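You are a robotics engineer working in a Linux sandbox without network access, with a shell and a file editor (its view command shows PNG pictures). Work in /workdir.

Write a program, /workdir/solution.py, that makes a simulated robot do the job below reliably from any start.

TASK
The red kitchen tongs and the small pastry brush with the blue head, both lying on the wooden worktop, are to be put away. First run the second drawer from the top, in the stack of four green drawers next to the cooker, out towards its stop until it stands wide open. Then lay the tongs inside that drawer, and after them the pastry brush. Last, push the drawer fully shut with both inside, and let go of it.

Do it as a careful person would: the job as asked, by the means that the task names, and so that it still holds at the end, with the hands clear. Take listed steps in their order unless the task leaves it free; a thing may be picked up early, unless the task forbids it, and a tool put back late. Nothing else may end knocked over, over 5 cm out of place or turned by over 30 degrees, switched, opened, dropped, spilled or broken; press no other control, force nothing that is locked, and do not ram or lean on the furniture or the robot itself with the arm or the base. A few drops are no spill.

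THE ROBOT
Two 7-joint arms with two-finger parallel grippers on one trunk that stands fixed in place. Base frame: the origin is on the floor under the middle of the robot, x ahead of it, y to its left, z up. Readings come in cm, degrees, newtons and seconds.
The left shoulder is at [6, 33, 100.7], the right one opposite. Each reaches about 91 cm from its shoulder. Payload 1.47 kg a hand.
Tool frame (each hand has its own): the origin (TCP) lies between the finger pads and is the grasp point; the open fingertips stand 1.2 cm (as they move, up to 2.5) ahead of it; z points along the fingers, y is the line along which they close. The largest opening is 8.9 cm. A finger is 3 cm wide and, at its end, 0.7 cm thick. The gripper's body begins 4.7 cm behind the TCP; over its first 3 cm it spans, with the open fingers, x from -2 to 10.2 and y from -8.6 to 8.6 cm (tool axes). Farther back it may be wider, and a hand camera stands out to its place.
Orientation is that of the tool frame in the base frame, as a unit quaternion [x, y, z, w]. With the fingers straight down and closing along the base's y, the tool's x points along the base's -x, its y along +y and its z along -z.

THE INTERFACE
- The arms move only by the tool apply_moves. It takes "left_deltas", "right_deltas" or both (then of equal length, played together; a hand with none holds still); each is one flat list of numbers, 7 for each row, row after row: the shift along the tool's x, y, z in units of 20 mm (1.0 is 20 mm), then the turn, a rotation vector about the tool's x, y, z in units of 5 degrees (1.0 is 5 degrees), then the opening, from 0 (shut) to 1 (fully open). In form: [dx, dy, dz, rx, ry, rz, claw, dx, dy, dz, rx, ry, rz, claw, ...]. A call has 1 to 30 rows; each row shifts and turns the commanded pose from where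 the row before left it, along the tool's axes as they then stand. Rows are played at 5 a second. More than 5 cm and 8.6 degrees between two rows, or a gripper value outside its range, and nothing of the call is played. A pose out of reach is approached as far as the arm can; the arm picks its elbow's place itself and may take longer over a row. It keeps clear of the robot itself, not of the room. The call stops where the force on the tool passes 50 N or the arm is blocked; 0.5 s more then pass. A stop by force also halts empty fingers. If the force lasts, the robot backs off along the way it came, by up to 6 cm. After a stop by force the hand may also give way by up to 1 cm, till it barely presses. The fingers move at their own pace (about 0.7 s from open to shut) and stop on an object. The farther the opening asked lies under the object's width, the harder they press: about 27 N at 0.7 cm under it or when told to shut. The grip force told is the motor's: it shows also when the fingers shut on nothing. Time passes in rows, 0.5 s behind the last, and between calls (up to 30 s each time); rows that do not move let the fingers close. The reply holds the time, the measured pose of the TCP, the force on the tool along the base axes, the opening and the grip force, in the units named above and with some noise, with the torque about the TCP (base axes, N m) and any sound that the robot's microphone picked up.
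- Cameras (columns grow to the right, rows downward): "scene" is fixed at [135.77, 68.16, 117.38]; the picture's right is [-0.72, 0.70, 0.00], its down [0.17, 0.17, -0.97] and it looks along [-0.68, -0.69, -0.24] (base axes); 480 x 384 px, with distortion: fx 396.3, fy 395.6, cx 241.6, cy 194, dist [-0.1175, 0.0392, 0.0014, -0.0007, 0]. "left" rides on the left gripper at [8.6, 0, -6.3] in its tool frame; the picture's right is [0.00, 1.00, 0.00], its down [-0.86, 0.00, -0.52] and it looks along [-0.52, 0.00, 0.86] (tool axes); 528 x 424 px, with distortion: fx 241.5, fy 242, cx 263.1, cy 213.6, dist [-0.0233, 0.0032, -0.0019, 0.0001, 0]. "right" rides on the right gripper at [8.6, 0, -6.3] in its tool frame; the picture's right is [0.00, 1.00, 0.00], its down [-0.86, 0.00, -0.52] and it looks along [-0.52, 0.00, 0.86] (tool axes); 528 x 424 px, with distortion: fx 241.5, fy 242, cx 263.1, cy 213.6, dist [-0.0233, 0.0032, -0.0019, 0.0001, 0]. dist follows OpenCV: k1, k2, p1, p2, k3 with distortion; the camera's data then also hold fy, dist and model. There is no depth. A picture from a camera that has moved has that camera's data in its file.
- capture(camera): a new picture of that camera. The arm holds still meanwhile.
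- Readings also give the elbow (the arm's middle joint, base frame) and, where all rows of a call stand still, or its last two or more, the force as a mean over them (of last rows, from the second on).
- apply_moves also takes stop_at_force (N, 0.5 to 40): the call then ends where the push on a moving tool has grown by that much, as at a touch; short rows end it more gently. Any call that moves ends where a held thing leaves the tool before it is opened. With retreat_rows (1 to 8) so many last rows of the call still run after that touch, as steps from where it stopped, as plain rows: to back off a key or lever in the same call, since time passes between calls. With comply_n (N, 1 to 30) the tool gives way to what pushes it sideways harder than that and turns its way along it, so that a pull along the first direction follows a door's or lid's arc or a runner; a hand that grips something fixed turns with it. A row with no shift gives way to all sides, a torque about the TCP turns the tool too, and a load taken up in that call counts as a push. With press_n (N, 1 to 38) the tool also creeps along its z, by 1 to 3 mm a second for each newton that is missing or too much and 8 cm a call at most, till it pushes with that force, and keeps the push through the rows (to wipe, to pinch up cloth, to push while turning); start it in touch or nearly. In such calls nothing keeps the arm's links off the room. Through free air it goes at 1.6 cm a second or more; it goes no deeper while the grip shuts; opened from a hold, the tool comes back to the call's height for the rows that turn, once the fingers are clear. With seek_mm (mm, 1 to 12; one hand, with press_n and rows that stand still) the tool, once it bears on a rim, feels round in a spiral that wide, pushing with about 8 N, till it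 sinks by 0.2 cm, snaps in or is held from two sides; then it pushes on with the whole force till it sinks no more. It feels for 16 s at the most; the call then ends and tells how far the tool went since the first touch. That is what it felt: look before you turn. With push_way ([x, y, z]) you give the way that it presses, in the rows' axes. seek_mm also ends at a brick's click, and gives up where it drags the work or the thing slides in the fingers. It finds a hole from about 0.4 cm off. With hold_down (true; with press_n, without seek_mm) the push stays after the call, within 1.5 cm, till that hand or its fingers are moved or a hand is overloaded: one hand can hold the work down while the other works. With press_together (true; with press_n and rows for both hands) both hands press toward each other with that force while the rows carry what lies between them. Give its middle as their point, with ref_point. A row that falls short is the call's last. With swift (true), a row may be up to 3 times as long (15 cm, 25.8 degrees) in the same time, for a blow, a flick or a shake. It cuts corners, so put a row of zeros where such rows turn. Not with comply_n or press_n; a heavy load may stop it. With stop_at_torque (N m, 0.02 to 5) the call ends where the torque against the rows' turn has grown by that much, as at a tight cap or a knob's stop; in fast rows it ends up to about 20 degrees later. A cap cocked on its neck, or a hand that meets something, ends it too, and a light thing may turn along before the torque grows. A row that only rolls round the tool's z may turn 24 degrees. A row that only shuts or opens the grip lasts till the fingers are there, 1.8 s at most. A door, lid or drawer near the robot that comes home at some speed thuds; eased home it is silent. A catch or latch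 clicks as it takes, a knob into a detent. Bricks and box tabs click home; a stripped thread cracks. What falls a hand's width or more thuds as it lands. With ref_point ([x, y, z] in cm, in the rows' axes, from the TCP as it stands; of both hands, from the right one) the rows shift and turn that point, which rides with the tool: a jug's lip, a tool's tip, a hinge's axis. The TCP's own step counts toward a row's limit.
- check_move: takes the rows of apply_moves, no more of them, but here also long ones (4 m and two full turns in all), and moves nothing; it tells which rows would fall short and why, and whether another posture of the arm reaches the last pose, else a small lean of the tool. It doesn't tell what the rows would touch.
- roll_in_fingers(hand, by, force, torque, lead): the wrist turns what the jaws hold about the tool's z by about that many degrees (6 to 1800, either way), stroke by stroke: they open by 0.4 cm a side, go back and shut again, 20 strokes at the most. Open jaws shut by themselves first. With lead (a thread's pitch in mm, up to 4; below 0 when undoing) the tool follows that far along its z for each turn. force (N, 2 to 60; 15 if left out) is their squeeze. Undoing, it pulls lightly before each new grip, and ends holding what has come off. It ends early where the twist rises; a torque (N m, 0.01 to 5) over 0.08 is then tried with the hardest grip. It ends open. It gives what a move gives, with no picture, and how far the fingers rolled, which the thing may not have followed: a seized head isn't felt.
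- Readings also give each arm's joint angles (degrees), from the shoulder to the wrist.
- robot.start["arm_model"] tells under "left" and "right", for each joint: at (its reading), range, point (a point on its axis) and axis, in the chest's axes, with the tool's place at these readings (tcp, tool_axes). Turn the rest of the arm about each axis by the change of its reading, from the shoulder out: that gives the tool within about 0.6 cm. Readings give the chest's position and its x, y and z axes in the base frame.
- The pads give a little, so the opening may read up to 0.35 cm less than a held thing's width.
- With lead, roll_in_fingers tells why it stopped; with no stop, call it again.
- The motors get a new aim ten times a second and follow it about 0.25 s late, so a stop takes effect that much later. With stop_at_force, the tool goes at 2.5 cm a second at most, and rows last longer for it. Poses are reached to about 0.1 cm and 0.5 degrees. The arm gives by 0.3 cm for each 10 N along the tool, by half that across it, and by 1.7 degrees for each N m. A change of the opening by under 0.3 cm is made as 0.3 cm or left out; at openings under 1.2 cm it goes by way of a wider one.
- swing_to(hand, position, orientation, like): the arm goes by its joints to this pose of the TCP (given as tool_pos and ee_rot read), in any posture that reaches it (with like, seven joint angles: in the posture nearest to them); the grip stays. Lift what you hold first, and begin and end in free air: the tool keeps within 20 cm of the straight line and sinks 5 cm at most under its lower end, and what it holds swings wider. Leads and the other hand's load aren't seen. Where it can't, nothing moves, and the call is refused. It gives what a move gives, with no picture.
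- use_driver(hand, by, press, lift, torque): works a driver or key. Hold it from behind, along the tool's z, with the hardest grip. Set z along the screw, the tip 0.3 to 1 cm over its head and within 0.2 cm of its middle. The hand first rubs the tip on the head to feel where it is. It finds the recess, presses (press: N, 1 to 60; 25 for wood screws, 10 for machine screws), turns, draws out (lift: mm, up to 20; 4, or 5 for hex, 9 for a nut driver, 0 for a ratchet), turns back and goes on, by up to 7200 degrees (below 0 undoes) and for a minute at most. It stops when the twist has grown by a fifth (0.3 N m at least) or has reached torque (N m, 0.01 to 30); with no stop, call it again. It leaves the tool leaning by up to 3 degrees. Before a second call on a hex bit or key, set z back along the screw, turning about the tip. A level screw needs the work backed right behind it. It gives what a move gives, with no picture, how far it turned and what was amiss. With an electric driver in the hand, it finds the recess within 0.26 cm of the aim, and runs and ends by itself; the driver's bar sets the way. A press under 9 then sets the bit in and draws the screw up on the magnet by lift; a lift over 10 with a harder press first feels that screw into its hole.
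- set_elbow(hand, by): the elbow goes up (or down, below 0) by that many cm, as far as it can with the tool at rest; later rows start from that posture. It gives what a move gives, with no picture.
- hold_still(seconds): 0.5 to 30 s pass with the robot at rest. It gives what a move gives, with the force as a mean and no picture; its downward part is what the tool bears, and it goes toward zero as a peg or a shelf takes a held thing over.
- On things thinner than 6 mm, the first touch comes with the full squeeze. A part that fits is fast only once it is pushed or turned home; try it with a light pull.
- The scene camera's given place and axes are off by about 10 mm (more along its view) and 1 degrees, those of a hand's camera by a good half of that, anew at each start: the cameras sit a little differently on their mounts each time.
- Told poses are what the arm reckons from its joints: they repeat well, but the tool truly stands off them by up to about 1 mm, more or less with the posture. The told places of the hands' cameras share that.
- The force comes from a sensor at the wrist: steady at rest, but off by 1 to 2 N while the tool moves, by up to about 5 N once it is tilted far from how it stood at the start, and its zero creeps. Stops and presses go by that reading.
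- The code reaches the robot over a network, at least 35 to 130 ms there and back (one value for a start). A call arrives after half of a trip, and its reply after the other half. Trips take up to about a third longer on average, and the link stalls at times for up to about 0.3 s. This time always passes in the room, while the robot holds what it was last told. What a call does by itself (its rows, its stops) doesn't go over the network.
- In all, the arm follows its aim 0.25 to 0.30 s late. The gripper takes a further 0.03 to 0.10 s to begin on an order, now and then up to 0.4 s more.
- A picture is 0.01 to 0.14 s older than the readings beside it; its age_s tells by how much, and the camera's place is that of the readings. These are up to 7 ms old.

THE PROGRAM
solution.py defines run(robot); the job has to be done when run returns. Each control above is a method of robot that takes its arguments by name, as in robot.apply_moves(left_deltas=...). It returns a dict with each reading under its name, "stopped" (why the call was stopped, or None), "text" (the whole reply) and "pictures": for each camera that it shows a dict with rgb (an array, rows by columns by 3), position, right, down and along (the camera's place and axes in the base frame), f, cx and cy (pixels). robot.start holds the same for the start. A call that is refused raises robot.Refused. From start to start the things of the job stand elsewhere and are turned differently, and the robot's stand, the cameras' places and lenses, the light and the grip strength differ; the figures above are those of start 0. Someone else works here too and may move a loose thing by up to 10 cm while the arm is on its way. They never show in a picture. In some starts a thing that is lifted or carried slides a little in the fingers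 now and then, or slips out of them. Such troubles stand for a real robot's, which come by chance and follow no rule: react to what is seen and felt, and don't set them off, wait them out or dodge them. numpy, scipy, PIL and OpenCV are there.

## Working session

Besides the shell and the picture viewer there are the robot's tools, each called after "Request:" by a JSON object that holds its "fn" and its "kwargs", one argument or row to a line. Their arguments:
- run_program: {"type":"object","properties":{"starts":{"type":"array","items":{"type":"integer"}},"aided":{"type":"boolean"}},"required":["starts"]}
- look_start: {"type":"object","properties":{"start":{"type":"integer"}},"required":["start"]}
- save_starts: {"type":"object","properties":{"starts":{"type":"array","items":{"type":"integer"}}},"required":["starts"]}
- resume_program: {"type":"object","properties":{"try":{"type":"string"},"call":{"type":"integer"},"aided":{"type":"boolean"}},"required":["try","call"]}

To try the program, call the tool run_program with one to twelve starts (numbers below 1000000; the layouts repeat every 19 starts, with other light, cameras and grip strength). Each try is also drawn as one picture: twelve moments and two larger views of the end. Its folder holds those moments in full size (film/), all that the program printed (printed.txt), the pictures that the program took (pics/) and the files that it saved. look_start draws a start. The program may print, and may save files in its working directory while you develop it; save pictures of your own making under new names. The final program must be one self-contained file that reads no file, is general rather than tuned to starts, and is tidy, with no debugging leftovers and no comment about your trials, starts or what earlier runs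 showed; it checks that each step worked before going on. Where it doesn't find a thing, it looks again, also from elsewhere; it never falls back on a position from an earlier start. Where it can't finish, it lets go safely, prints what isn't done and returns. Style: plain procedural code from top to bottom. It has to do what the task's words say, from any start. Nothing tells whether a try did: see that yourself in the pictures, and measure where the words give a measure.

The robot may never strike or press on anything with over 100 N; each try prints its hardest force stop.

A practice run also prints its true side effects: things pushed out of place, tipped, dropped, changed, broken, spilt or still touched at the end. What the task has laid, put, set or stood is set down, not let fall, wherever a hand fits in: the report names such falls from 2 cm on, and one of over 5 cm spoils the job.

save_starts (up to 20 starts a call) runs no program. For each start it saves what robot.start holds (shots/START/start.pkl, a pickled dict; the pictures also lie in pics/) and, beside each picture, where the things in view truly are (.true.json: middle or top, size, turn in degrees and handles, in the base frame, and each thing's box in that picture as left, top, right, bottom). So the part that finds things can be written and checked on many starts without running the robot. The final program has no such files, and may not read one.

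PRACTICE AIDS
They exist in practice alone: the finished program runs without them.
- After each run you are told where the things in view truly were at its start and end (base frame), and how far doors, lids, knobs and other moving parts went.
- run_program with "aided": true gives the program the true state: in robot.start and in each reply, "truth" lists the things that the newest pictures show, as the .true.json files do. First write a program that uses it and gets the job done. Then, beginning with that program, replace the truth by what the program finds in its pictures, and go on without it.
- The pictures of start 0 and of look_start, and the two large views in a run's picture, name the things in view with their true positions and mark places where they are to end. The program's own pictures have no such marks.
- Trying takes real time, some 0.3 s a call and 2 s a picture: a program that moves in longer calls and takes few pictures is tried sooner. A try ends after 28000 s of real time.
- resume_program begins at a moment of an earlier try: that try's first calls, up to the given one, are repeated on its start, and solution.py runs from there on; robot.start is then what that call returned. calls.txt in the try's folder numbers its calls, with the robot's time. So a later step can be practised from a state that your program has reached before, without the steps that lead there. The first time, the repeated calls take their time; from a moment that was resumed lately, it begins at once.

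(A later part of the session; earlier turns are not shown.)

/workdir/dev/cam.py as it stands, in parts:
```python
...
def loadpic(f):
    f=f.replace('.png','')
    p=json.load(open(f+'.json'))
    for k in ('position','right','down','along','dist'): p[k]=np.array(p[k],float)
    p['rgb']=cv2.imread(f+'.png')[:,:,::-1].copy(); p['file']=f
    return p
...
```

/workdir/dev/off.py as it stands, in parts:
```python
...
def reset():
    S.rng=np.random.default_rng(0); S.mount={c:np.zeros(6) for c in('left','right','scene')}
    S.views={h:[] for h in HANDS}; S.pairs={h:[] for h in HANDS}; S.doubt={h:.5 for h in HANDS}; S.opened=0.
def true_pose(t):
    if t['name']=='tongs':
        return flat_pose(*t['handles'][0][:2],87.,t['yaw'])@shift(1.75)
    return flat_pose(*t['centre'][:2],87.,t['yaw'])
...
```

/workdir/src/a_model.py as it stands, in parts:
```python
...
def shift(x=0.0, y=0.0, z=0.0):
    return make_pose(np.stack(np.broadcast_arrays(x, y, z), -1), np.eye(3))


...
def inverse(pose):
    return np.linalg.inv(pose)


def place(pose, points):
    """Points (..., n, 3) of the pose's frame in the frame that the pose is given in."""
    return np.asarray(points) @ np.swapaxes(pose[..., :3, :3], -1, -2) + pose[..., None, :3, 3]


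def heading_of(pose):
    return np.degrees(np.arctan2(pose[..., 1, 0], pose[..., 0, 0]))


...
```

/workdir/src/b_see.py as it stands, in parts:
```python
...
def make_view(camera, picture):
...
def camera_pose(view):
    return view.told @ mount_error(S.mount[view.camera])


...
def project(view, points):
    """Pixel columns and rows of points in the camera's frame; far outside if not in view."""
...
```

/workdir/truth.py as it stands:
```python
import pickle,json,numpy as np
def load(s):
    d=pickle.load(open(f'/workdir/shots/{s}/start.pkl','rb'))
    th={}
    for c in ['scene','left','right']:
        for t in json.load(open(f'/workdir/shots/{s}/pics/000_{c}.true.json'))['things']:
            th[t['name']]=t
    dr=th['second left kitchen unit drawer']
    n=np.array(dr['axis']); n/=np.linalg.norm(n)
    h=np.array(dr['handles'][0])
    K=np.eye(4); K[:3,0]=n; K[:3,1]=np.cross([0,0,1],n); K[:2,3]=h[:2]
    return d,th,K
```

```bash
cd /workdir && cat src/e_move.py src/f_job.py
```

```text
# ---------------------------------------------------------------- moving

class Failure(Exception):
    """A step that could not be done."""


def tool_of(hand):
    return make_pose(S.now[hand + "_tool_pos"], Rotation.from_quat(S.now[hand + "_ee_rot"]).as_matrix())


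def joints_of(hand):
    return np.radians(S.now[hand + "_joint angles"])


def force_on(hand):
    return np.array(S.now[hand + "_contact_force"], float)


def width_of(hand):
    return S.now[hand + "_grip_width"]


def play(hand, rows, **options):
    """Play rows of one hand; False if they were stopped."""
    claw = S.opening[hand] / FULL_OPENING
    for first in range(0, len(rows), 30):
        deltas = [float(value) for row in rows[first:first + 30] for value in (*row, claw)]
        S.now = S.robot.apply_moves(**{hand + "_deltas": deltas}, **options)
        trace(hand, "play")  # DEV
        if S.now["stopped"]:
            return False
    return True


def move(hand, goals, guard=12.0, step=2.5):
    """Go straight through the poses, but stop at a push of guard newtons; False if stopped."""
    rows, pose = [], S.aim[hand]
    for goal in goals:
        cm, degrees = apart(pose, goal)
        count = int(max(cm / step, degrees / 4)) + 1
        for following in [between(pose, goal, part / count) for part in range(1, count + 1)]:
            row = inverse(pose) @ following
            spin = Rotation.from_matrix(row[:3, :3]).as_rotvec(degrees=True)
            rows.append([*row[:3, 3] / 2, *spin / 5])
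            pose = following
    finished = play(hand, rows, stop_at_force=guard)
    S.aim[hand] = pose if finished else tool_of(hand)
    return finished


def set_opening(hand, opening):
    if opening != S.opening[hand]:
        S.opening[hand] = opening
        play(hand, [np.zeros(6)])


def swing(hand, joints):
    """Go by the joints to a posture close by; False if stopped."""
    pose = forward(S.arms[hand], joints[None])[0][0]
    try:
        S.now = S.robot.swing_to(
            hand=hand, position=pose[:3, 3].tolist(), like=np.degrees(joints).tolist(),
            orientation=Rotation.from_matrix(pose[:3, :3]).as_quat().tolist())
    except S.robot.Refused as refusal:
        print("   refused:", refusal)  # DEV
        return move(hand, [pose])
    trace(hand, "swing", joints)  # DEV
    S.aim[hand] = tool_of(hand) if S.now["stopped"] else pose
    return not S.now["stopped"]


def travel(hand, goal):
    """Bring an empty hand through free air to a posture, with the other arm out of the way."""
    if S.busy == other(hand):
        rest(other(hand))
    S.busy = hand
    for _ in range(4):
        corners = free_path(hand, joints_of(hand), goal, width_of(hand))
        if corners is None:
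            move(hand, [S.aim[hand] @ shift(z=-4)])
            continue
        stops = [a + (b - a) * part for a, b in zip(corners, corners[1:])
                 for part in np.linspace(0, 1, int(abs(b - a)[:6].max() / 0.7) + 2)[1:]]
        if all(swing(hand, joints) for joints in stops) and abs(joints_of(hand) - goal).max() < 0.3:
            return
    raise Failure(f"the {hand} arm found no free way")


def rest(hand):
    if hand not in S.rests:
        way = plan_rest(hand)
        S.rests[hand] = way.track[0] if way else joints_of(hand)
    travel(hand, S.rests[hand])
    set_opening(hand, FULL_OPENING)
    S.parked[hand], S.busy = all_balls(hand, joints_of(hand)), None


def take_view(camera, picture=None):
    picture = picture or S.robot.capture(camera=camera)["pictures"][camera]
    view = make_view(camera, picture)
    if camera in HANDS and S.doubt[camera] > 0.09 and len(S.views[camera]) < 10:
        calibrate(view, picture["rgb"])
    return view


def look_at(point, side, nearest, hands=HANDS):
    """A view of the point from a hand's camera."""
    way = plan_look(hands, point, side, nearest) or plan_look(HANDS, point, side, nearest + 25)
    if way is None:
        raise Failure("no camera can be brought to look there")
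    travel(way.hand, way.track[0])
    set_opening(way.hand, FULL_OPENING)
    S.looks[way.hand].append(way.route[0])
    return take_view(way.hand)


# ---------------------------------------------------------------- the job

def begin(robot):
    S.robot, S.now, S.rng = robot, robot.start, np.random.default_rng(1)
    S.arms = {hand: make_arm(robot.start, hand) for hand in HANDS}
    S.aim = {hand: tool_of(hand) for hand in HANDS}
    S.parked = {hand: all_balls(hand, joints_of(hand)) for hand in HANDS}
    S.opening = dict.fromkeys(HANDS, FULL_OPENING)
    S.doubt = dict.fromkeys(HANDS, 0.5)  # about how the cameras sit, in cm or degrees
    S.mount = {camera: np.zeros(6) for camera in ("scene", *HANDS)}
    S.views, S.pairs, S.looks = ({hand: [] for hand in HANDS} for _ in range(3))
    S.rests, S.busy = {}, None
    S.vague = 8.0  # how far the furniture may stand from where it is thought to be
    S.opened = 0.0
    TONGS.pose = BRUSH.pose = None


def find_kitchen():
    """Find the kitchen roughly from afar, then exactly from the handles of the drawers."""
    views = [take_view(camera, picture) for camera, picture in S.robot.start["pictures"].items()]
    S.kitchen = spot_kitchen(views)[0]
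    report_kitchen("start")  # DEV
    for hand in HANDS:
        rest(hand)
    views += [take_view(camera) for camera in ("scene", *HANDS)]
    close = []
    for _ in range(9):
        if not close:
            S.kitchen = spot_kitchen(views)[0]
            report_kitchen("rough")  # DEV
        stack = place(S.kitchen, [[0, 0, 60]])[0]
        view = look_at(stack, [1, 0, 1], 32 if close else 45, [S.busy] if close else HANDS)
        views.append(view)
        pose, score = spot_stack(close + [view], S.kitchen)
        if score > 0.85:
            close.append(view)
            S.kitchen, S.vague = pose, 2.0
        report_kitchen(f"stack {score:.2f} doubt {S.doubt[view.camera]:.2f}")  # DEV
        if len(close) >= 5 or (len(close) >= 3 and S.doubt[view.camera] < 0.15):
            break
    if len(close) < 2:
        raise Failure("the stack of green drawers was not found")
    S.vague = 0.0
    for thing in (TONGS, BRUSH):
        thing.pose, score = spot_thing(views[:6], thing)
        report_thing(thing, thing.pose, score, "guess")  # DEV


def see_drawer():
    """Look how far the drawer stands open, from elsewhere if the view at hand doesn't tell."""
    for attempt in range(4):
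        handle = place(S.kitchen, [[S.opened, 0, HANDLE_Z]])[0]
        view = look_at(handle, [1, 0, 2], 25 + 8 * attempt) if attempt else take_view(S.busy)
        opened, score = spot_drawer([view])
        print(f"   drawer seen at {opened:.1f} score {score:.2f}, felt {S.opened:.1f}")  # DEV
        if score > 0.6 or (score > 0.35 and abs(opened - S.opened) < 0.7):
            S.opened = max(opened, 0.0)
            return
    raise Failure("the drawer's handle was not found")


def holds(hand, width):
    return 0.5 * width < width_of(hand) < width + 1.0


def slide(hand, first, last, end, unloaded):
    """Move the gripped handle from the first tool pose to the last, giving way to the sides.

    Where that is an end of the drawer's travel, go on slowly until the end is felt.
    """
    out, start = S.kitchen[:3, 0], S.opened
    sense, give = np.sign(end - start), np.zeros(3)
    beyond = end + sense * (1.5 if end in (0, DRAWER_TRAVEL) else 0)
    reached, stops = start, 0
    while sense * (beyond - reached) > 0.1 and stops < 2:
        left = sense * (end - reached)
        if left < 2.5:
            goal, guard, step = beyond, 14, 0.2
        elif reached < 2.5:  # the drawer's catch is still to be overcome
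            goal, guard, step = 3.0, 38, 0.5
        else:
            goal, guard, step = reached + sense * min(8, left - 2), 25, 2.5
        if stops:
            guard, step = 38, 0.2
        pose = shift(*give) @ between(first, last, (goal - start) / (end - start))
        finished = move(hand, [pose], guard, step)
        if not holds(hand, BAR_WIDTH):
            return
        S.opened = start + (tool_of(hand) - first)[:3, 3] @ out
        reached, stops = (goal, 0) if finished else (S.opened, stops + 1)
        if stops and sense * (end - S.opened) < 0.4:
            return
        push = force_on(hand) - unloaded
        give += GIVE * (push - out * (push @ out))


def work_drawer(ends):
    """Take the handle, move the drawer to the first of the ends within reach, and let go."""
    for end in ends:
        way = plan_slide(S.opened, end)
        if way:
            break
    else:
        raise Failure("no arm can work the drawer's handle")
    hand, route = way.hand, way.route
    travel(hand, way.track[0])
    set_opening(hand, HANDLE_OPENING)
    if move(hand, [route[1]], 6, 0.4):
        unloaded = force_on(hand)
        set_opening(hand, 0.0)
        if holds(hand, BAR_WIDTH):
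            slide(hand, route[1], route[-2], end, unloaded)
        move(hand, [shift(*GIVE * (force_on(hand) - unloaded)) @ S.aim[hand]], 20)
        set_opening(hand, HANDLE_OPENING)
    move(hand, [S.aim[hand] @ shift(z=-5)])
    see_drawer()


def open_drawer():
    for _ in range(4):
        work_drawer(DRAWER_TRAVEL - np.arange(0, 7, 1.5))
        if S.opened > DRAWER_TRAVEL - 7:
            return
    raise Failure("the drawer did not come out far enough")


def shut_drawer():
    TONGS.pose = BRUSH.pose = None
    for _ in range(5):
        work_drawer([0, 0.5 * S.opened, 0.8 * S.opened])
        if S.opened < 0.5:
            return
    raise Failure("the drawer did not go fully home")


def find_thing(thing, hands=HANDS):
    """Look where the thing was last seen, and then all over the worktop and the drawer."""
    spots = list(place(S.kitchen, [[-22, 12, 87], [20, 0, 60], [-25, -15, 87], [-22, 40, 87]] * 2))
    likely = thing.pose
    for _ in range(12):
        spot = spots.pop(0) if likely is None else likely[:3, 3]
        view = look_at(spot, UP, 42 if likely is None else 28, hands)
        pose, score = spot_thing([view], thing)
        report_thing(thing, pose, score, "find")  # DEV
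        if score > 0.6 and np.linalg.norm(pose[:3, 3] - spot) < 13:
            thing.pose = pose
            return
        fresh = score > 0.3 and (likely is None or apart(pose, likely)[0] > 5)
        likely = pose if fresh else None
        if not spots:
            break
    raise Failure(f"the {thing.name} could not be found")


def lies_as_planned(job, thing):
    """Look again from where the hand is; correct the thing's pose and tell if the plan holds."""
    views = [take_view(job.hand)]
    pose, score = refine(views, thing.marks, thing.pose[None], 0.5, 2)
    rival, rival_score = spot_thing(views, thing)
    report_thing(thing, pose, score, "near")  # DEV
    report_thing(thing, rival, rival_score, "rival")  # DEV
    if rival_score > score + 0.15 or score < 0.3:
        thing.pose = rival if rival_score > 0.3 else thing.pose
        return False
    thing.pose = pose
    cm, degrees = apart(job.source @ job.before, pose @ job.before)
    return cm < 2.0 and degrees < 7


def pick_up(job, thing):
    """Go down on the thing, feel its support and grip it; False if that did not work."""
    hand = job.hand
    travel(hand, job.posture)
    set_opening(hand, job.opening)
    if not lies_as_planned(job, thing):
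        return False
    if move(hand, [shift(z=4) @ thing.pose @ job.before], 8) and lies_as_planned(job, thing):
        grasp = thing.pose @ job.before
        if move(hand, [shift(z=3.5) @ grasp, shift(z=1) @ grasp], 5, 0.5):
            move(hand, [shift(z=-job.spare - 0.4) @ grasp], 4, 0.15)
        early = S.aim[hand][2, 3] + job.spare - grasp[2, 3]
        print(f"   touch early by {early:.2f}")  # DEV
        if early < 1.6:
            move(hand, [shift(z=job.spare) @ S.aim[hand]], 20)
            set_opening(hand, 0.0)
            if holds(hand, job.shut):
                return True
            set_opening(hand, job.opening)
    back_off(hand)
    return False


def back_off(hand):
    move(hand, [shift(z=4) @ S.aim[hand], hover_over(S.aim[hand])], 15)


def set_down(hand, goal):
    """Lower the load until its support bears it; tell how far above the goal that was."""
    if move(hand, [shift(z=1.5) @ goal], 7):
        move(hand, [shift(z=-1.5) @ goal], 5, 0.15)
    return S.aim[hand][2, 3] - goal[2, 3]


def carry(job, thing):
    """Take the gripped thing to its target and let go; back to where it lay if that is blocked."""
    hand, route, taken_at = job.hand, job.route, S.aim[job.hand]
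    lifted = shift(z=route[0, 2, 3] - taken_at[2, 3]) @ taken_at
    move(hand, [lifted], 15)
    arrived = holds(hand, job.shut) and move(hand, route[1:-3])
    if arrived and holds(hand, job.shut):
        arrived = set_down(hand, route[-3]) < 2.0
    if not holds(hand, job.shut):
        print("   lost it")  # DEV
        thing.pose = make_pose(S.aim[hand][:3, 3], np.eye(3)) @ flat_pose(0, 0, 0, 0)
        thing.pose[2, 3] = WORKTOP_Z if on_worktop(thing.pose[None, :3, 3], 0)[0] else DRAWER_FLOOR_Z
    elif arrived:
        thing.pose = job.target
    else:
        passed = apart(route[:-2], S.aim[hand])[0].argmin()
        move(hand, [*route[passed - 1:0:-1], lifted] if passed else [lifted], 20)
        set_down(hand, taken_at)
    set_opening(hand, job.opening)
    back_off(hand)


def lies_in_drawer(thing):
    return thing.pose[2, 3] < WORKTOP_Z - 1 and in_drawer(place(thing.pose, thing.outline), -1.0).all()


def put_away(thing):
    for _ in range(10):
        find_thing(thing)
        if lies_in_drawer(thing):
            return
        job = plan_job(thing)
        if job is None:
            continue
        report_job(job)  # DEV
        if pick_up(job, thing):
            carry(job, thing)
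    raise Failure(f"the {thing.name} could not be laid in the drawer")


def let_go():
    """Leave whatever is held on its support and bring the working arm to rest."""
    hand = S.busy
    if hand is not None:
        rest(hand)


def run(robot):
    steps = [("find the drawers", find_kitchen),
             ("open the second drawer", open_drawer),
             ("lay the tongs in it", lambda: put_away(TONGS)),
             ("lay the pastry brush in it", lambda: put_away(BRUSH)),
             ("push the drawer shut", shut_drawer)]
    begin(robot)
    dev_begin()  # DEV
    while steps:
        print("==", steps[0][0], S.now["time_s"])  # DEV
        try:
            steps[0][1]()
        except (Failure, robot.Refused) as trouble:
            print(f"Stopped: {trouble}. Not done:", ", ".join(name for name, _ in steps))
            break
        steps.pop(0)
    try:
        let_go()
    except (Failure, robot.Refused) as trouble:
        print(f"The arm stays where it is: {trouble}.")
    if not steps:
        print("The tongs and the pastry brush are in the drawer, and the drawer is shut.")
```

```bash
cd /workdir && ls; ls runs; ls runs/009_start15 | head -20; python - <<'E'
import json,glob
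for f in sorted(glob.glob('shots/15/pics/*scene*.true.json'))[:1]:
    d=json.load(open(f))
    for t in (d if isinstance(d,list) else d.get('things',d)):
        print(t)
E
cat dev/t8.py; cat dev/off.py | head -60
```

```text
build.sh
dev
m_left.jpg
m_right.jpg
m_scene.jpg
mont.py
pics
runs
shots
solution.py
src
start0
summ.py
truth.py
v.jpg
v.png
002_start12
003_start12
004_start12
005_start8
007_start15
008_start8
009_start0
009_start11
009_start15
009_start2
calls.txt
film
film.png
pics
printed.txt
solution.py
{'name': 'second left kitchen unit drawer', 'centre': [71.2, -46.5, 61.0], 'handles': [[54.2, -29.5, 62.4]], 'moves': 'slides', 'axis': [-0.71, 0.71, 0.0], 'now': 0.0, 'shut_open': [0.0, 45.5], 'box': [189, 230, 220, 308]}
{'name': 'tongs', 'centre': [84.1, -47.3, 88.5], 'size': [26.9, 4.5, 3.0], 'yaw': -20.0, 'tilt': 0, 'foot_top_z': [87.0, 90.0], 'handles': [[80.6, -47.6, 88.5]], 'box': [75, 198, 158, 215]}
{'name': 'pastry brush', 'centre': [76.2, -73.3, 87.6], 'size': [20.6, 3.6, 1.1], 'yaw': -95.0, 'tilt': 0, 'foot_top_z': [87.0, 88.1], 'handles': [[76.5, -69.4, 87.5]], 'box': [114, 176, 127, 193]}
{'name': 'dishwasher power button', 'centre': [38.9, -47.8, 74.5], 'handles': [[38.8, -47.7, 74.5]], 'moves': 'slides', 'axis': [0.71, -0.71, 0.0], 'now': -0.0, 'shut_open': [0.0, 0.2]}
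{'name': 'dishwasher program dial', 'centre': [31.2, -54.3, 75.1], 'handles': [[31.1, -54.1, 75.1]], 'moves': 'turns', 'axis': [0.71, -0.71, 0.0], 'pivot': [32.0, -55.1, 75.1], 'now': 0.0, 'shut_open': [0.0, 240.0], 'box': [231, 199, 237, 208]}
exec(open('/workdir/dev/off.py').read())
def joints_of(h): return S.q[h]
def deg(q): return np.degrees(q).round().astype(int)
def goto(h,q,w=FULL_OPENING):
    out=''
    if S.busy and S.busy!=h: out+=goto(S.busy,S.rest[S.busy])
    t0=time.time(); p=free_path(h,S.q[h],q,w); S.q[h]=q; S.busy=h
    return out+(' [%s %s %.1fs]'%(h[0],'NOPATH' if p is None else len(p),time.time()-t0))
def desc(j,T):
    if j is None: return 'NONE'
    g=j.after; k=inverse(S.kitchen)@j.target
    tilt=np.degrees(np.arccos(-g[2,2])); roll=np.degrees(np.arcsin(g[2,1]))
    return f'{j.hand} cost {j.cost:.1f} gx {g[0,3]+2*g[0,2]:.0f},{g[1,3]+2*g[1,2]:.0f} tilt {tilt:.0f} roll {roll:.0f} skew {apart(j.before,j.after)[1]:.0f} -> {k[:3,3].round()} {heading_of(k):.0f} q {deg(j.posture)}'
def setup(s):
    reset(); d,th,K=load(s); S.kitchen=K; S.vague=8; S.busy=None; S.looks={h:[] for h in HANDS}
    S.arms={h:make_arm(d,h) for h in HANDS}; S.q={h:np.radians(d[h+'_joint angles']) for h in HANDS}
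    S.parked={h:all_balls(h,S.q[h]) for h in HANDS}; S.rest={}
    for T in (TONGS,BRUSH): T.pose=true_pose(th[T.name])
    for h in HANDS:
        w=plan_rest(h); S.rest[h]=w.track[0]; o=goto(h,S.rest[h]); S.busy=None; S.parked[h]=all_balls(h,S.rest[h])
        if V: print('  rest',h,w.route[0][:3,3].round(),deg(w.track[0]),o)
V=1
if __name__=='__main__':
  for s in map(int,sys.argv[1:]):
    t00=time.time(); print('start',s); setup(s)
    for i in range(3):
        t0=time.time(); w=plan_look(HANDS if i==0 else [S.busy],place(S.kitchen,[[0,0,60]])[0],np.array([.7,0,.7]),45 if i==0 else 32)
        S.looks[w.hand].append(w.route[0]); print('  look',w.hand,'%.1f'%w.cost,place(inverse(S.kitchen)@w.route[0],[[8.6,0,-6.3]])[0].round(),deg(w.track[0]),'%.1fs'%(time.time()-t0),goto(w.hand,w.track[0])); S.vague=2
    S.vague=0
    for L in (46,44,42,40):
        t0=time.time(); w=plan_slide(0,L)
        if w: break
    def hd(p):
        k=inverse(S.kitchen)@p; return 'th %.0f ph %.0f'%(np.degrees(np.arctan2(-k[2,2],-k[0,2])),np.degrees(np.arcsin(k[1,2])))
    print('  pull',L,w.hand,'%.1f'%w.cost,hd(w.route[1]),hd(w.route[-2]),deg(w.track[0]),deg(w.track[-1]),'%.1fs'%(time.time()-t0),goto(w.hand,w.track[0],3.1)); S.q[w.hand]=w.track[-1]; S.opened=min(L,45.5)
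    for T in (TONGS,BRUSH):
        for k in range(3):
            w=plan_look(HANDS,T.pose[:3,3],UP,28); S.looks[w.hand].append(w.route[0]); o=goto(w.hand,w.track[0])
            t0=time.time(); j=plan_job(T); print('  ',T.name,'look %.1f'%w.cost,o,desc(j,T),'%.1fs'%(time.time()-t0),end='')
            if j is None: print(); break
            print(goto(j.hand,j.posture))
            g=j.source@j.before
            r=np.concatenate([[hover_over(g),g],j.route]); q=j.posture[None]
            for p in r: q,ok=solve(S.arms[j.hand],q,p[None],6)
            S.q[j.hand]=q[0]; T.pose=j.target
            if T.pose[2,3]<70: break
    t0=time.time(); w=plan_slide(S.opened,-0.3)
    print('  push',w and (w.hand,'%.1f'%w.cost,hd(w.route[1]),hd(w.route[-2]),goto(w.hand,w.track[0],3.1)),'total %.0fs'%(time.time()-t00))
import sys,time,glob,os,json; sys.path.insert(0,'/workdir/dev'); sys.path.insert(0,'/workdir')
for f in sorted(glob.glob('/workdir/src/[a-z]_*.py')): exec(compile(open(f).read(),f,'exec'))
from truth import load
from cam import loadpic
np.set_printoptions(precision=2,suppress=True,linewidth=170)
def reset():
    S.rng=np.random.default_rng(0); S.mount={c:np.zeros(6) for c in('left','right','scene')}
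    S.views={h:[] for h in HANDS}; S.pairs={h:[] for h in HANDS}; S.doubt={h:.5 for h in HANDS}; S.opened=0.
def true_pose(t):
    if t['name']=='tongs':
        return flat_pose(*t['handles'][0][:2],87.,t['yaw'])@shift(1.75)
    return flat_pose(*t['centre'][:2],87.,t['yaw'])
def err(a,b):
    if a is None: return 'none'
    d=inverse(b)@a; return '%5.1f %5.1f %6.1f'%(d[0,3],d[1,3],heading_of(d))
def draw(view,rgb,marks,pose,sc=1):
    im=cv2.resize(rgb[:,:,::-1],None,fx=sc,fy=sc,interpolation=cv2.INTER_CUBIC)
    for c,w,P in marks:
        u,v=project(view,place(inverse(camera_pose(view))@pose,P))
        for a,b in zip(u,v): cv2.circle(im,(int((a+.5)*sc),int((b+.5)*sc)),1,(0,255,0) if w>0 else (255,0,255),-1)
    return im
```

```bash
cd /workdir && grep -v " swing dq [0-9]\.\| play " runs/009_start15/printed.txt | grep -v rival | cut -c1-220 | head -70; grep -n "play" runs/009_start15/printed.txt | sed -n 1,30p | cut -c1-200
```

```text
== find the drawers 0.0
   kitchen start [55.7 -28.7 0.0] 136.0 err [-0.5 -1.6 0.0] 1.0
   kitchen rough [55.7 -28.8 0.0] 137.2 err [-0.5 -1.6 0.0] 2.2
   kitchen stack 1.34 doubt 0.45 [54.9 -29.6 0.0] 135.0 err [-0.6 -0.5 0.0] 0.0
   kitchen stack 1.24 doubt 0.22 [54.6 -29.3 0.0] 135.5 err [-0.2 -0.4 0.0] 0.5
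   kitchen stack 1.38 doubt 0.17 [54.6 -29.3 0.0] 135.2 err [-0.2 -0.4 0.0] 0.2
   kitchen stack 1.23 doubt 0.12 [54.6 -29.3 0.0] 135.2 err [-0.1 -0.4 0.0] 0.2
   guess tongs 0.31 [82.3 -48.6 87.0] -21.8 K[-33.2 -5.9 87.0] -157.0 err [0.2 -0.4 0.0] -1.8 {'left': 0.12, 'right': 0.5}
   guess pastry brush 0.23 [108.0 16.7 87.0] 41.1 K[-5.5 -70.3 87.0] -94.1 err [-92.4 23.8 0.0] 136.1 {'left': 0.12, 'right': 0.5}
== open the second drawer 25.5
   drawer seen at 39.0 score 0.57, felt 38.6
== lay the tongs in it 68.5
   find tongs 0.80 [82.3 -47.3 87.0] -20.2 K[-32.3 -6.8 87.0] -155.4 err [-0.3 0.9 0.0] -0.2 {'left': 0.09, 'right': 0.5}
   job right cost 4.1 at 0,0 tilt 24 roll 6 skew 2 open 7.5 spare 0.93 -> [18.2 3.0 59.2] 160.7
   near tongs 0.93 [82.0 -47.7 87.0] -20.4 K[-32.4 -6.3 87.0] -155.5 err [-0.4 0.4 0.0] -0.4 {'left': 0.09, 'right': 0.48}
   near tongs 0.12 [80.3 -48.2 87.0] -20.0 K[-31.6 -4.8 87.0] -155.2 err [4.3 6.2 0.0] -31.0 {'left': 0.09, 'right': 0.48}
   find tongs 0.93 [77.2 -55.1 87.0] 10.9 K[-34.2 2.4 87.0] -124.3 err [-0.1 0.0 0.0] -0.1 {'left': 0.09, 'right': 0.19}
   job right cost 3.9 at 0,0 tilt 17 roll 2 skew 0 open 7.4 spare 1.08 -> [18.4 -3.5 59.2] 142.3
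   near tongs 0.86 [76.9 -55.2 87.0] 10.4 K[-34.0 2.6 87.0] -124.7 err [-0.4 0.1 0.0] -0.6 {'left': 0.09, 'right': 0.1}
   near tongs 0.78 [76.9 -55.2 87.0] 10.6 K[-34.0 2.6 87.0] -124.6 err [-0.5 0.1 0.0] -0.4 {'left': 0.09, 'right': 0.09}
   touch early by 0.02
   lost it
   find tongs 0.90 [43.1 -13.2 59.2] -80.8 K[19.6 -3.4 59.2] 144.1 err [-0.6 -0.0 0.0] 0.2 {'left': 0.09, 'right': 0.09}
== lay the pastry brush in it 164.9
   find pastry brush 0.57 [124.2 26.1 87.0] -149.8 K[-10.4 -88.4 87.0] 75.1 err [-103.2 39.2 0.0] -54.8 {'left': 0.09, 'right': 0.09}
   find pastry brush 0.49 [110.7 19.5 87.0] 45.8 K[-5.4 -74.2 87.0] -89.4 err [-95.5 26.3 0.0] 140.8 {'left': 0.09, 'right': 0.09}
   find pastry brush 0.00 none  {'left': 0.09, 'right': 0.09}
   find pastry brush 0.68 [76.2 -72.9 87.0] -94.0 K[-46.0 15.7 87.0] 130.9 err [-0.4 -0.1 0.0] 1.0 {'left': 0.09, 'right': 0.07}
   find pastry brush 1.10 [76.3 -73.2 87.0] -94.2 K[-46.3 15.8 87.0] 130.6 err [-0.1 0.1 0.0] 0.8 {'left': 0.09, 'right': 0.07}
   job right cost 5.8 at 0,0 tilt 48 roll -4 skew 15 open 6.2 spare 0.39 -> [-25.5 22.4 87.0] 140.5
   near pastry brush 1.16 [76.3 -73.2 87.0] -94.2 K[-46.3 15.8 87.0] 130.6 err [-0.1 0.1 0.0] 0.8 {'left': 0.09, 'right': 0.07}
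   near pastry brush 0.96 [76.3 -73.1 87.0] -94.4 K[-46.3 15.7 87.0] 130.4 err [-0.2 0.1 0.0] 0.6 {'left': 0.09, 'right': 0.07}
   touch early by 0.01
   lost it
   find pastry brush 1.10 [71.6 -70.7 87.0] -92.7 K[-41.3 17.3 87.0] 132.1 err [-0.2 0.0 0.0] -0.7 {'left': 0.09, 'right': 0.07}
   job right cost 3.0 at 0,0 tilt 30 roll -2 skew 1 open 5.3 spare 0.38 -> [-29.1 23.9 87.0] 138.8
   near pastry brush 1.07 [71.7 -70.7 87.0] -92.7 K[-41.3 17.3 87.0] 132.1 err [-0.2 0.0 0.0] -0.7 {'left': 0.09, 'right': 0.07}
   near pastry brush 1.14 [71.7 -70.8 87.0] -92.4 K[-41.4 17.3 87.0] 132.4 err [-0.1 0.1 0.0] -0.4 {'left': 0.09, 'right': 0.07}
   touch early by 0.04
   lost it
   find pastry brush 1.08 [71.7 -70.6 87.0] -91.8 K[-41.2 17.2 87.0] 133.0 err [-0.1 0.0 0.0] 0.2 {'left': 0.09, 'right': 0.07}
   job right cost 2.6 at -2,0 tilt 25 roll -2 skew 5 open 5.5 spare 0.42 -> [-27.5 18.1 87.0] 123.3
   near pastry brush 1.12 [71.6 -70.5 87.0] -92.2 K[-41.1 17.2 87.0] 132.6 err [-0.2 0.0 0.0] -0.2 {'left': 0.09, 'right': 0.07}
   near pastry brush 1.14 [71.6 -70.5 87.0] -92.4 K[-41.2 17.2 87.0] 132.4 err [-0.2 0.0 0.0] -0.4 {'left': 0.09, 'right': 0.07}
   touch early by 0.02
   find pastry brush 1.11 [61.1 -61.6 87.0] -105.1 K[-27.4 18.3 87.0] 119.7 err [0.1 -0.0 0.0] 0.9 {'left': 0.09, 'right': 0.07}
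   job right cost 5.5 at 0,0 tilt 8 roll -1 skew 0 open 5.1 spare 0.44 -> [20.3 7.1 59.2] -29.0
   near pastry brush 1.07 [61.2 -61.3 87.0] -105.3 K[-27.2 18.0 87.0] 119.5 err [-0.3 -0.0 0.0] 0.7 {'left': 0.09, 'right': 0.07}
   near pastry brush 1.03 [61.1 -61.6 87.0] -105.3 K[-27.4 18.3 87.0] 119.5 err [0.0 -0.0 0.0] 0.7 {'left': 0.09, 'right': 0.07}
   touch early by 0.00
   find pastry brush 1.00 [35.0 -19.5 59.2] 106.6 K[20.8 6.8 59.2] -28.6 err [0.0 0.1 0.0] 0.6 {'left': 0.09, 'right': 0.07}
== push the drawer shut 374.7
   drawer seen at 0.3 score 0.49, felt 0.2
The tongs and the pastry brush are in the drawer, and the drawer is shut.
27:        35.7/65/7 l play K[ 3.3 -5.5 66.1] q[32 74 18 66 66 24  8] F[-0.3  0.   0.3] w 3.08 room 10.8 
28:        38.9/70/7 l play K[ 0.7 -2.8 63. ] q[39 86 15 48 61 27 17] F[0.2 0.2 0.1] w 3.08 room 8.3 
29:        39.9/72/7 l play K[ 0.6 -2.8 63.1] q[39 86 14 47 60 27 17] F[-3.8  0.   0.1] w 1.19 room 8.3 
30:        41.7/76/7 l play K[ 3.5 -2.8 63.1] q[35 78 18 62 65 22  8] F[-2.5  0.9  1.4] w 1.19 room 9.8 
31:        45.5/85/7 l play K[11.5 -2.9 63.2] q[26 67 27 85 75 15 -7] F[-3.2  0.5  2.2] w 1.23 room 12.3 
32:        49.4/93/7 l play K[19.5 -2.9 63.2] q[ 18  61  32 102  90  11 -23] F[-3.   0.   2.8] w 1.23 room 14.0 
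33:        53.2/102/7 l play K[27.6 -2.9 63.2] q[ 13  55  34 115 104  11 -38] F[-3.5 -2.   2.9] w 1.23 room 14.9 
34:        57.0/110/7 l play K[35.5 -2.9 63.3] q[ 11  48  32 128 115  15 -47] F[-2.7 -0.4  0.7] w 1.23 room 12.4 
35:        60.0/117/7 l play K[39.2 -3.  63.3] q[  9  46  32 134 118  17 -52] F[-3.3 -1.3  1.3] w 1.19 room 11.3 stopped in row 4 (left hand): GUARD
36:        63.5/125/7 l play K[39.3 -3.  63.4] q[ 10  45  31 134 119  18 -53] F[-2.7 -1.   1.7] w 1.19 room 11.2 stopped in row 14 (left hand): GUARD
37:        64.3/127/7 l play K[39.3 -3.  63.4] q[ 10  45  31 134 119  18 -53] F[-2.8 -1.8  1.9] w 1.19 room 11.2 
38:        65.9/131/7 l play K[39.2 -3.  63.4] q[ 10  45  31 134 119  18 -53] F[-0.1  0.1  0.2] w 3.11 room 11.2 
39:        68.5/136/7 l play K[41.1 -5.7 67.2] q[  2  36  35 142 110  19 -43] F[-0.1  0.1  0.1] w 3.11 room 13.6 
46:        76.3/152/7 l play K[ 69.9 -36.2 114.1] q[  3 -40 -18 120 -11  98 -49] F[0.1 0.1 0.2] w 8.89 room 16.5 
52:        84.9/165/8 r play K[-28.7  -5.9 100.9] q[-2 40 -8 63 -5 56 12] F[ 0.1 -0.  -0.5] w 7.49 room 15.8 
55:        88.6/172/8 r play K[-31.6  -6.1  94.5] q[-4 48 -8 59 -4 51 11] F[ 0.   0.3 -0.3] w 7.49 room 16.6 
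58:        93.8/181/9 r play K[-28.8  -5.5 105. ] q[-3 40 -8 55 -5 63 11] F[-0.4  0.1 -0.5] w 7.49 room 13.1 
60:        97.3/187/9 r play K[-29.8   4.3 104.7] q[  8  31 -24  76 -25  56  90] F[ 0.3 -0.   0. ] w 8.89 room 16.6 
64:       102.3/196/10 r play K[-32.5   4.4 101.1] q[-21  41   1  56   7  68 -32] F[-0.4 -0.1 -0.5] w 7.38 room 11.4 
67:       106.0/203/10 r play K[-33.6   3.   94.3] q[-20  46   1  59   7  60 -32] F[-0.3 -0.1 -0.2] w 7.38 room 15.7 
70:       108.7/208/10 r play K[-33.7   3.   91.3] q[-20  47   1  62   7  56 -33] F[-0.3  0.3 -0.4] w 7.38 room 16.4 
71:       112.9/215/10 r play K[-33.7   3.1  89.3] q[-20  48   1  64   7  53 -33] F[-0.3 -0.6  0.3] w 7.38 room 16.2 stopped in row 17 (right hand): GUARD
73:       113.9/216/10 r play K[-33.7   3.1  90.3] q[-20  47   1  63   7  54 -33] F[-0.6  0.1 -0.4] w 7.38 room 16.3 
74:       116.1/220/10 r play K[-33.7   3.1  90.4] q[-20  47   2  63   7  54 -34] F[-0.8 -0.4 -0.3] w 1.29 room 16.3 
75:       118.1/225/10 r play K[-33.7   3.1  93.8] q[-20  46   1  60   7  59 -33] F[-0.1 -0.4 -1.9] w 1.29 room 15.9 
76:       140.0/267/10 r play K[18.9 -3.8 93.5] q[ 25   0   9 122 -16  68 124] F[-0.2  0.2 -0.9] w 1.23 room 20.6 
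77:       150.0/289/10 r play K[18.6 -3.8 69.7] q[ 28  29   4 128 -30  35 140] F[0.3 0.3 0.3] w 0.0 room 16.4 stopped in row 11 (right hand): the held thing left the tool; the commanded pose is now th
79:       151.4/291/10 r play K[18.7 -3.8 69.7] q[ 28  29   4 128 -30  35 140] F[-0.1  0.4  0.1] w 7.38 room 16.4 
80:       156.4/300/10 r play K[20.1 -5.2 80.4] q[ 28  15   8 126 -22  50 133] F[0.1 0.4 0.4] w 7.38 room 20.9 
84:       164.9/316/11 r play K[18.9 -4.5 78.8] q[  40   12  -20  139   61   37 -124] F[-0.4 -0.3 -0.8] w 8.89 room 15.6 
```

```bash
cd /workdir && cat > dev/t9.py <<'E'
exec(open('/workdir/dev/off.py').read())
for s in range(19):
    d,th,K=load(s)
    c=place(K@shift(45.5),[[-4,-19.2,0],[-4,19.2,0],[0,0,0]])[:,:2]
    print(s,K[:2,3].round(),round(heading_of(K)),c.round(1).tolist(), 'T',(inverse(K)@true_pose(th['tongs']))[:2,3].round(), 'B',(inverse(K)@true_pose(th['pastry brush']))[:2,3].round())
E
python dev/t9.py; ls runs/009_start15/pics | head -50; ls runs/009_start15/film
```

```text
0 [ 72. -12.] 135 [[56.1, 31.1], [29.0, 4.0], [39.7, 20.4]] T [-15. -16.] B [-16.  14.]
1 [68. -8.] 135 [[52.6, 34.6], [25.5, 7.5], [36.2, 23.9]] T [-10.  -7.] B [-14.  22.]
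2 [65. 12.] -135 [[21.9, -4.0], [49.0, -31.1], [32.6, -20.4]] T [-32.  -6.] B [-9. 21.]
3 [68. -8.] 135 [[52.6, 34.6], [25.5, 7.5], [36.2, 23.9]] T [-32.  15.] B [-18.  34.]
4 [ 42. -54.] 90 [[61.7, -12.7], [23.3, -12.7], [42.5, -8.7]] T [-37. -12.] B [-34.  28.]
5 [68. -8.] 135 [[52.6, 34.6], [25.5, 7.5], [36.2, 23.9]] T [-9. -9.] B [-10.  50.]
6 [ 65. -12.] 135 [[49.0, 31.1], [21.9, 4.0], [32.6, 20.4]] T [-27. -12.] B [-6. 28.]
7 [72.  5.] -135 [[29.0, -11.0], [56.1, -38.1], [39.7, -27.4]] T [-13. -21.] B [-15.  -9.]
8 [68. -8.] 135 [[52.6, 34.6], [25.5, 7.5], [36.2, 23.9]] T [-7.  7.] B [-10.  27.]
9 [68. -8.] 135 [[52.6, 34.6], [25.5, 7.5], [36.2, 23.9]] T [-12.  -5.] B [-12.  32.]
10 [ 72. -12.] 135 [[56.1, 31.1], [29.0, 4.0], [39.7, 20.4]] T [-14.   1.] B [-24.  28.]
11 [65. 12.] -135 [[21.9, -4.0], [49.0, -31.1], [32.6, -20.4]] T [-25.  -7.] B [-19.  18.]
12 [68. -8.] 135 [[52.6, 34.6], [25.5, 7.5], [36.2, 23.9]] T [-7.  5.] B [-36.  26.]
13 [65. 12.] -135 [[21.9, -4.0], [49.0, -31.1], [32.6, -20.4]] T [-32. -10.] B [-4. -9.]
14 [ 61. -15.] 135 [[45.5, 27.6], [18.4, 0.5], [29.1, 16.9]] T [-25. -18.] B [-24.   3.]
15 [ 54. -30.] 135 [[38.4, 13.4], [11.3, -13.7], [22.0, 2.7]] T [-33.  -7.] B [-47.  15.]
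16 [68. -8.] 135 [[52.6, 34.6], [25.5, 7.5], [36.2, 23.9]] T [-16.   2.] B [-18.  42.]
17 [ 72. -12.] 135 [[56.1, 31.1], [29.0, 4.0], [39.7, 20.4]] T [-16.  -4.] B [-8. 24.]
18 [ 72. -12.] 135 [[56.1, 31.1], [29.0, 4.0], [39.7, 20.4]] T [-19.   5.] B [-19.  26.]
000_left.json
000_left.png
000_right.json
000_right.png
000_scene.json
000_scene.png
005_scene.json
005_scene.png
006_left.json
006_left.png
007_right.json
007_right.png
011_left.json
011_left.png
013_left.json
013_left.png
018_left.json
018_left.png
024_left.json
024_left.png
048_left.json
048_left.png
058_right.json
058_right.png
061_right.json
061_right.png
064_right.json
064_right.png
069_right.json
069_right.png
073_right.json
073_right.png
075_right.json
075_right.png
094_right.json
094_right.png
104_left.json
104_left.png
106_left.json
106_left.png
108_left.json
108_left.png
113_right.json
113_right.png
118_right.json
118_right.png
123_right.json
123_right.png
125_right.json
125_right.png
00_0s.png
01_17s.png
02_36s.png
03_63s.png
04_89s.png
05_109s.png
06_159s.png
07_188s.png
08_233s.png
09_288s.png
10_356s.png
11_423s.png
```

```bash
cd /workdir && cat > dev/t10.py <<'E'
exec(open('/workdir/dev/off.py').read())
import itertools
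reset()
def edges(b):
    c=np.array(list(itertools.product(*zip(b[0],b[1]))),float)
    return [(c[i],c[j]) for i in range(8) for j in range(i) if (c[i]!=c[j]).sum()==1]
ims=[]
for f in sys.argv[1:]:
    pic=loadpic(f); cam=f.split('_')[-1].split('.')[0]; v=make_view(cam,pic)
    im=cv2.resize(pic['rgb'][:,:,::-1],None,fx=2,fy=2,interpolation=cv2.INTER_CUBIC)
    for b,col in (([[-13,-46.5,66.5],[18.5,46.5,74]],(0,0,255)),([[-13,-46.5,66.5],[16,46.5,74]],(0,255,0))):
        for a,c in edges(b):
            P=np.linspace(a,c,40); u,w=project(v,place(inverse(camera_pose(v)),P))
            for x,y in zip(u,w): cv2.circle(im,(int((x+.5)*2),int((y+.5)*2)),1,col,-1)
    ims.append(cv2.resize(im,(900,720)))
cv2.imwrite('v.jpg',np.hstack(ims))
E
cat dev/cam.py | head -20; python dev/t10.py runs/009_start15/pics/048_left.png runs/009_start15/pics/005_scene.png
```

```text
import numpy as np, cv2, json, glob, os
from scipy.spatial.transform import Rotation as Rot
from scipy.optimize import least_squares
np.set_printoptions(precision=2,suppress=True,linewidth=160)
def loadpic(f):
    f=f.replace('.png','')
    p=json.load(open(f+'.json'))
    for k in ('position','right','down','along','dist'): p[k]=np.array(p[k],float)
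    p['rgb']=cv2.imread(f+'.png')[:,:,::-1].copy(); p['file']=f
    return p
def camR(p): return np.column_stack([p['right'],p['down'],p['along']])
def fix(p,x):
    q=dict(p); R=camR(p); q['position']=p['position']+R@x[:3]
    R=R@Rot.from_rotvec(np.radians(x[3:6])).as_matrix()
    q['right'],q['down'],q['along']=R.T
    return q
def Km(p): return np.array([[p['f'],0,p['cx']],[0,p['fy'],p['cy']],[0,0,1]])
def proj(p,P):
    c=(np.atleast_2d(P)-p['position'])@camR(p)
    x=c[:,0]/c[:,2]; y=c[:,1]/c[:,2]; r=x*x+y*y; k1,k2,p1,p2,k3=p['dist']
```

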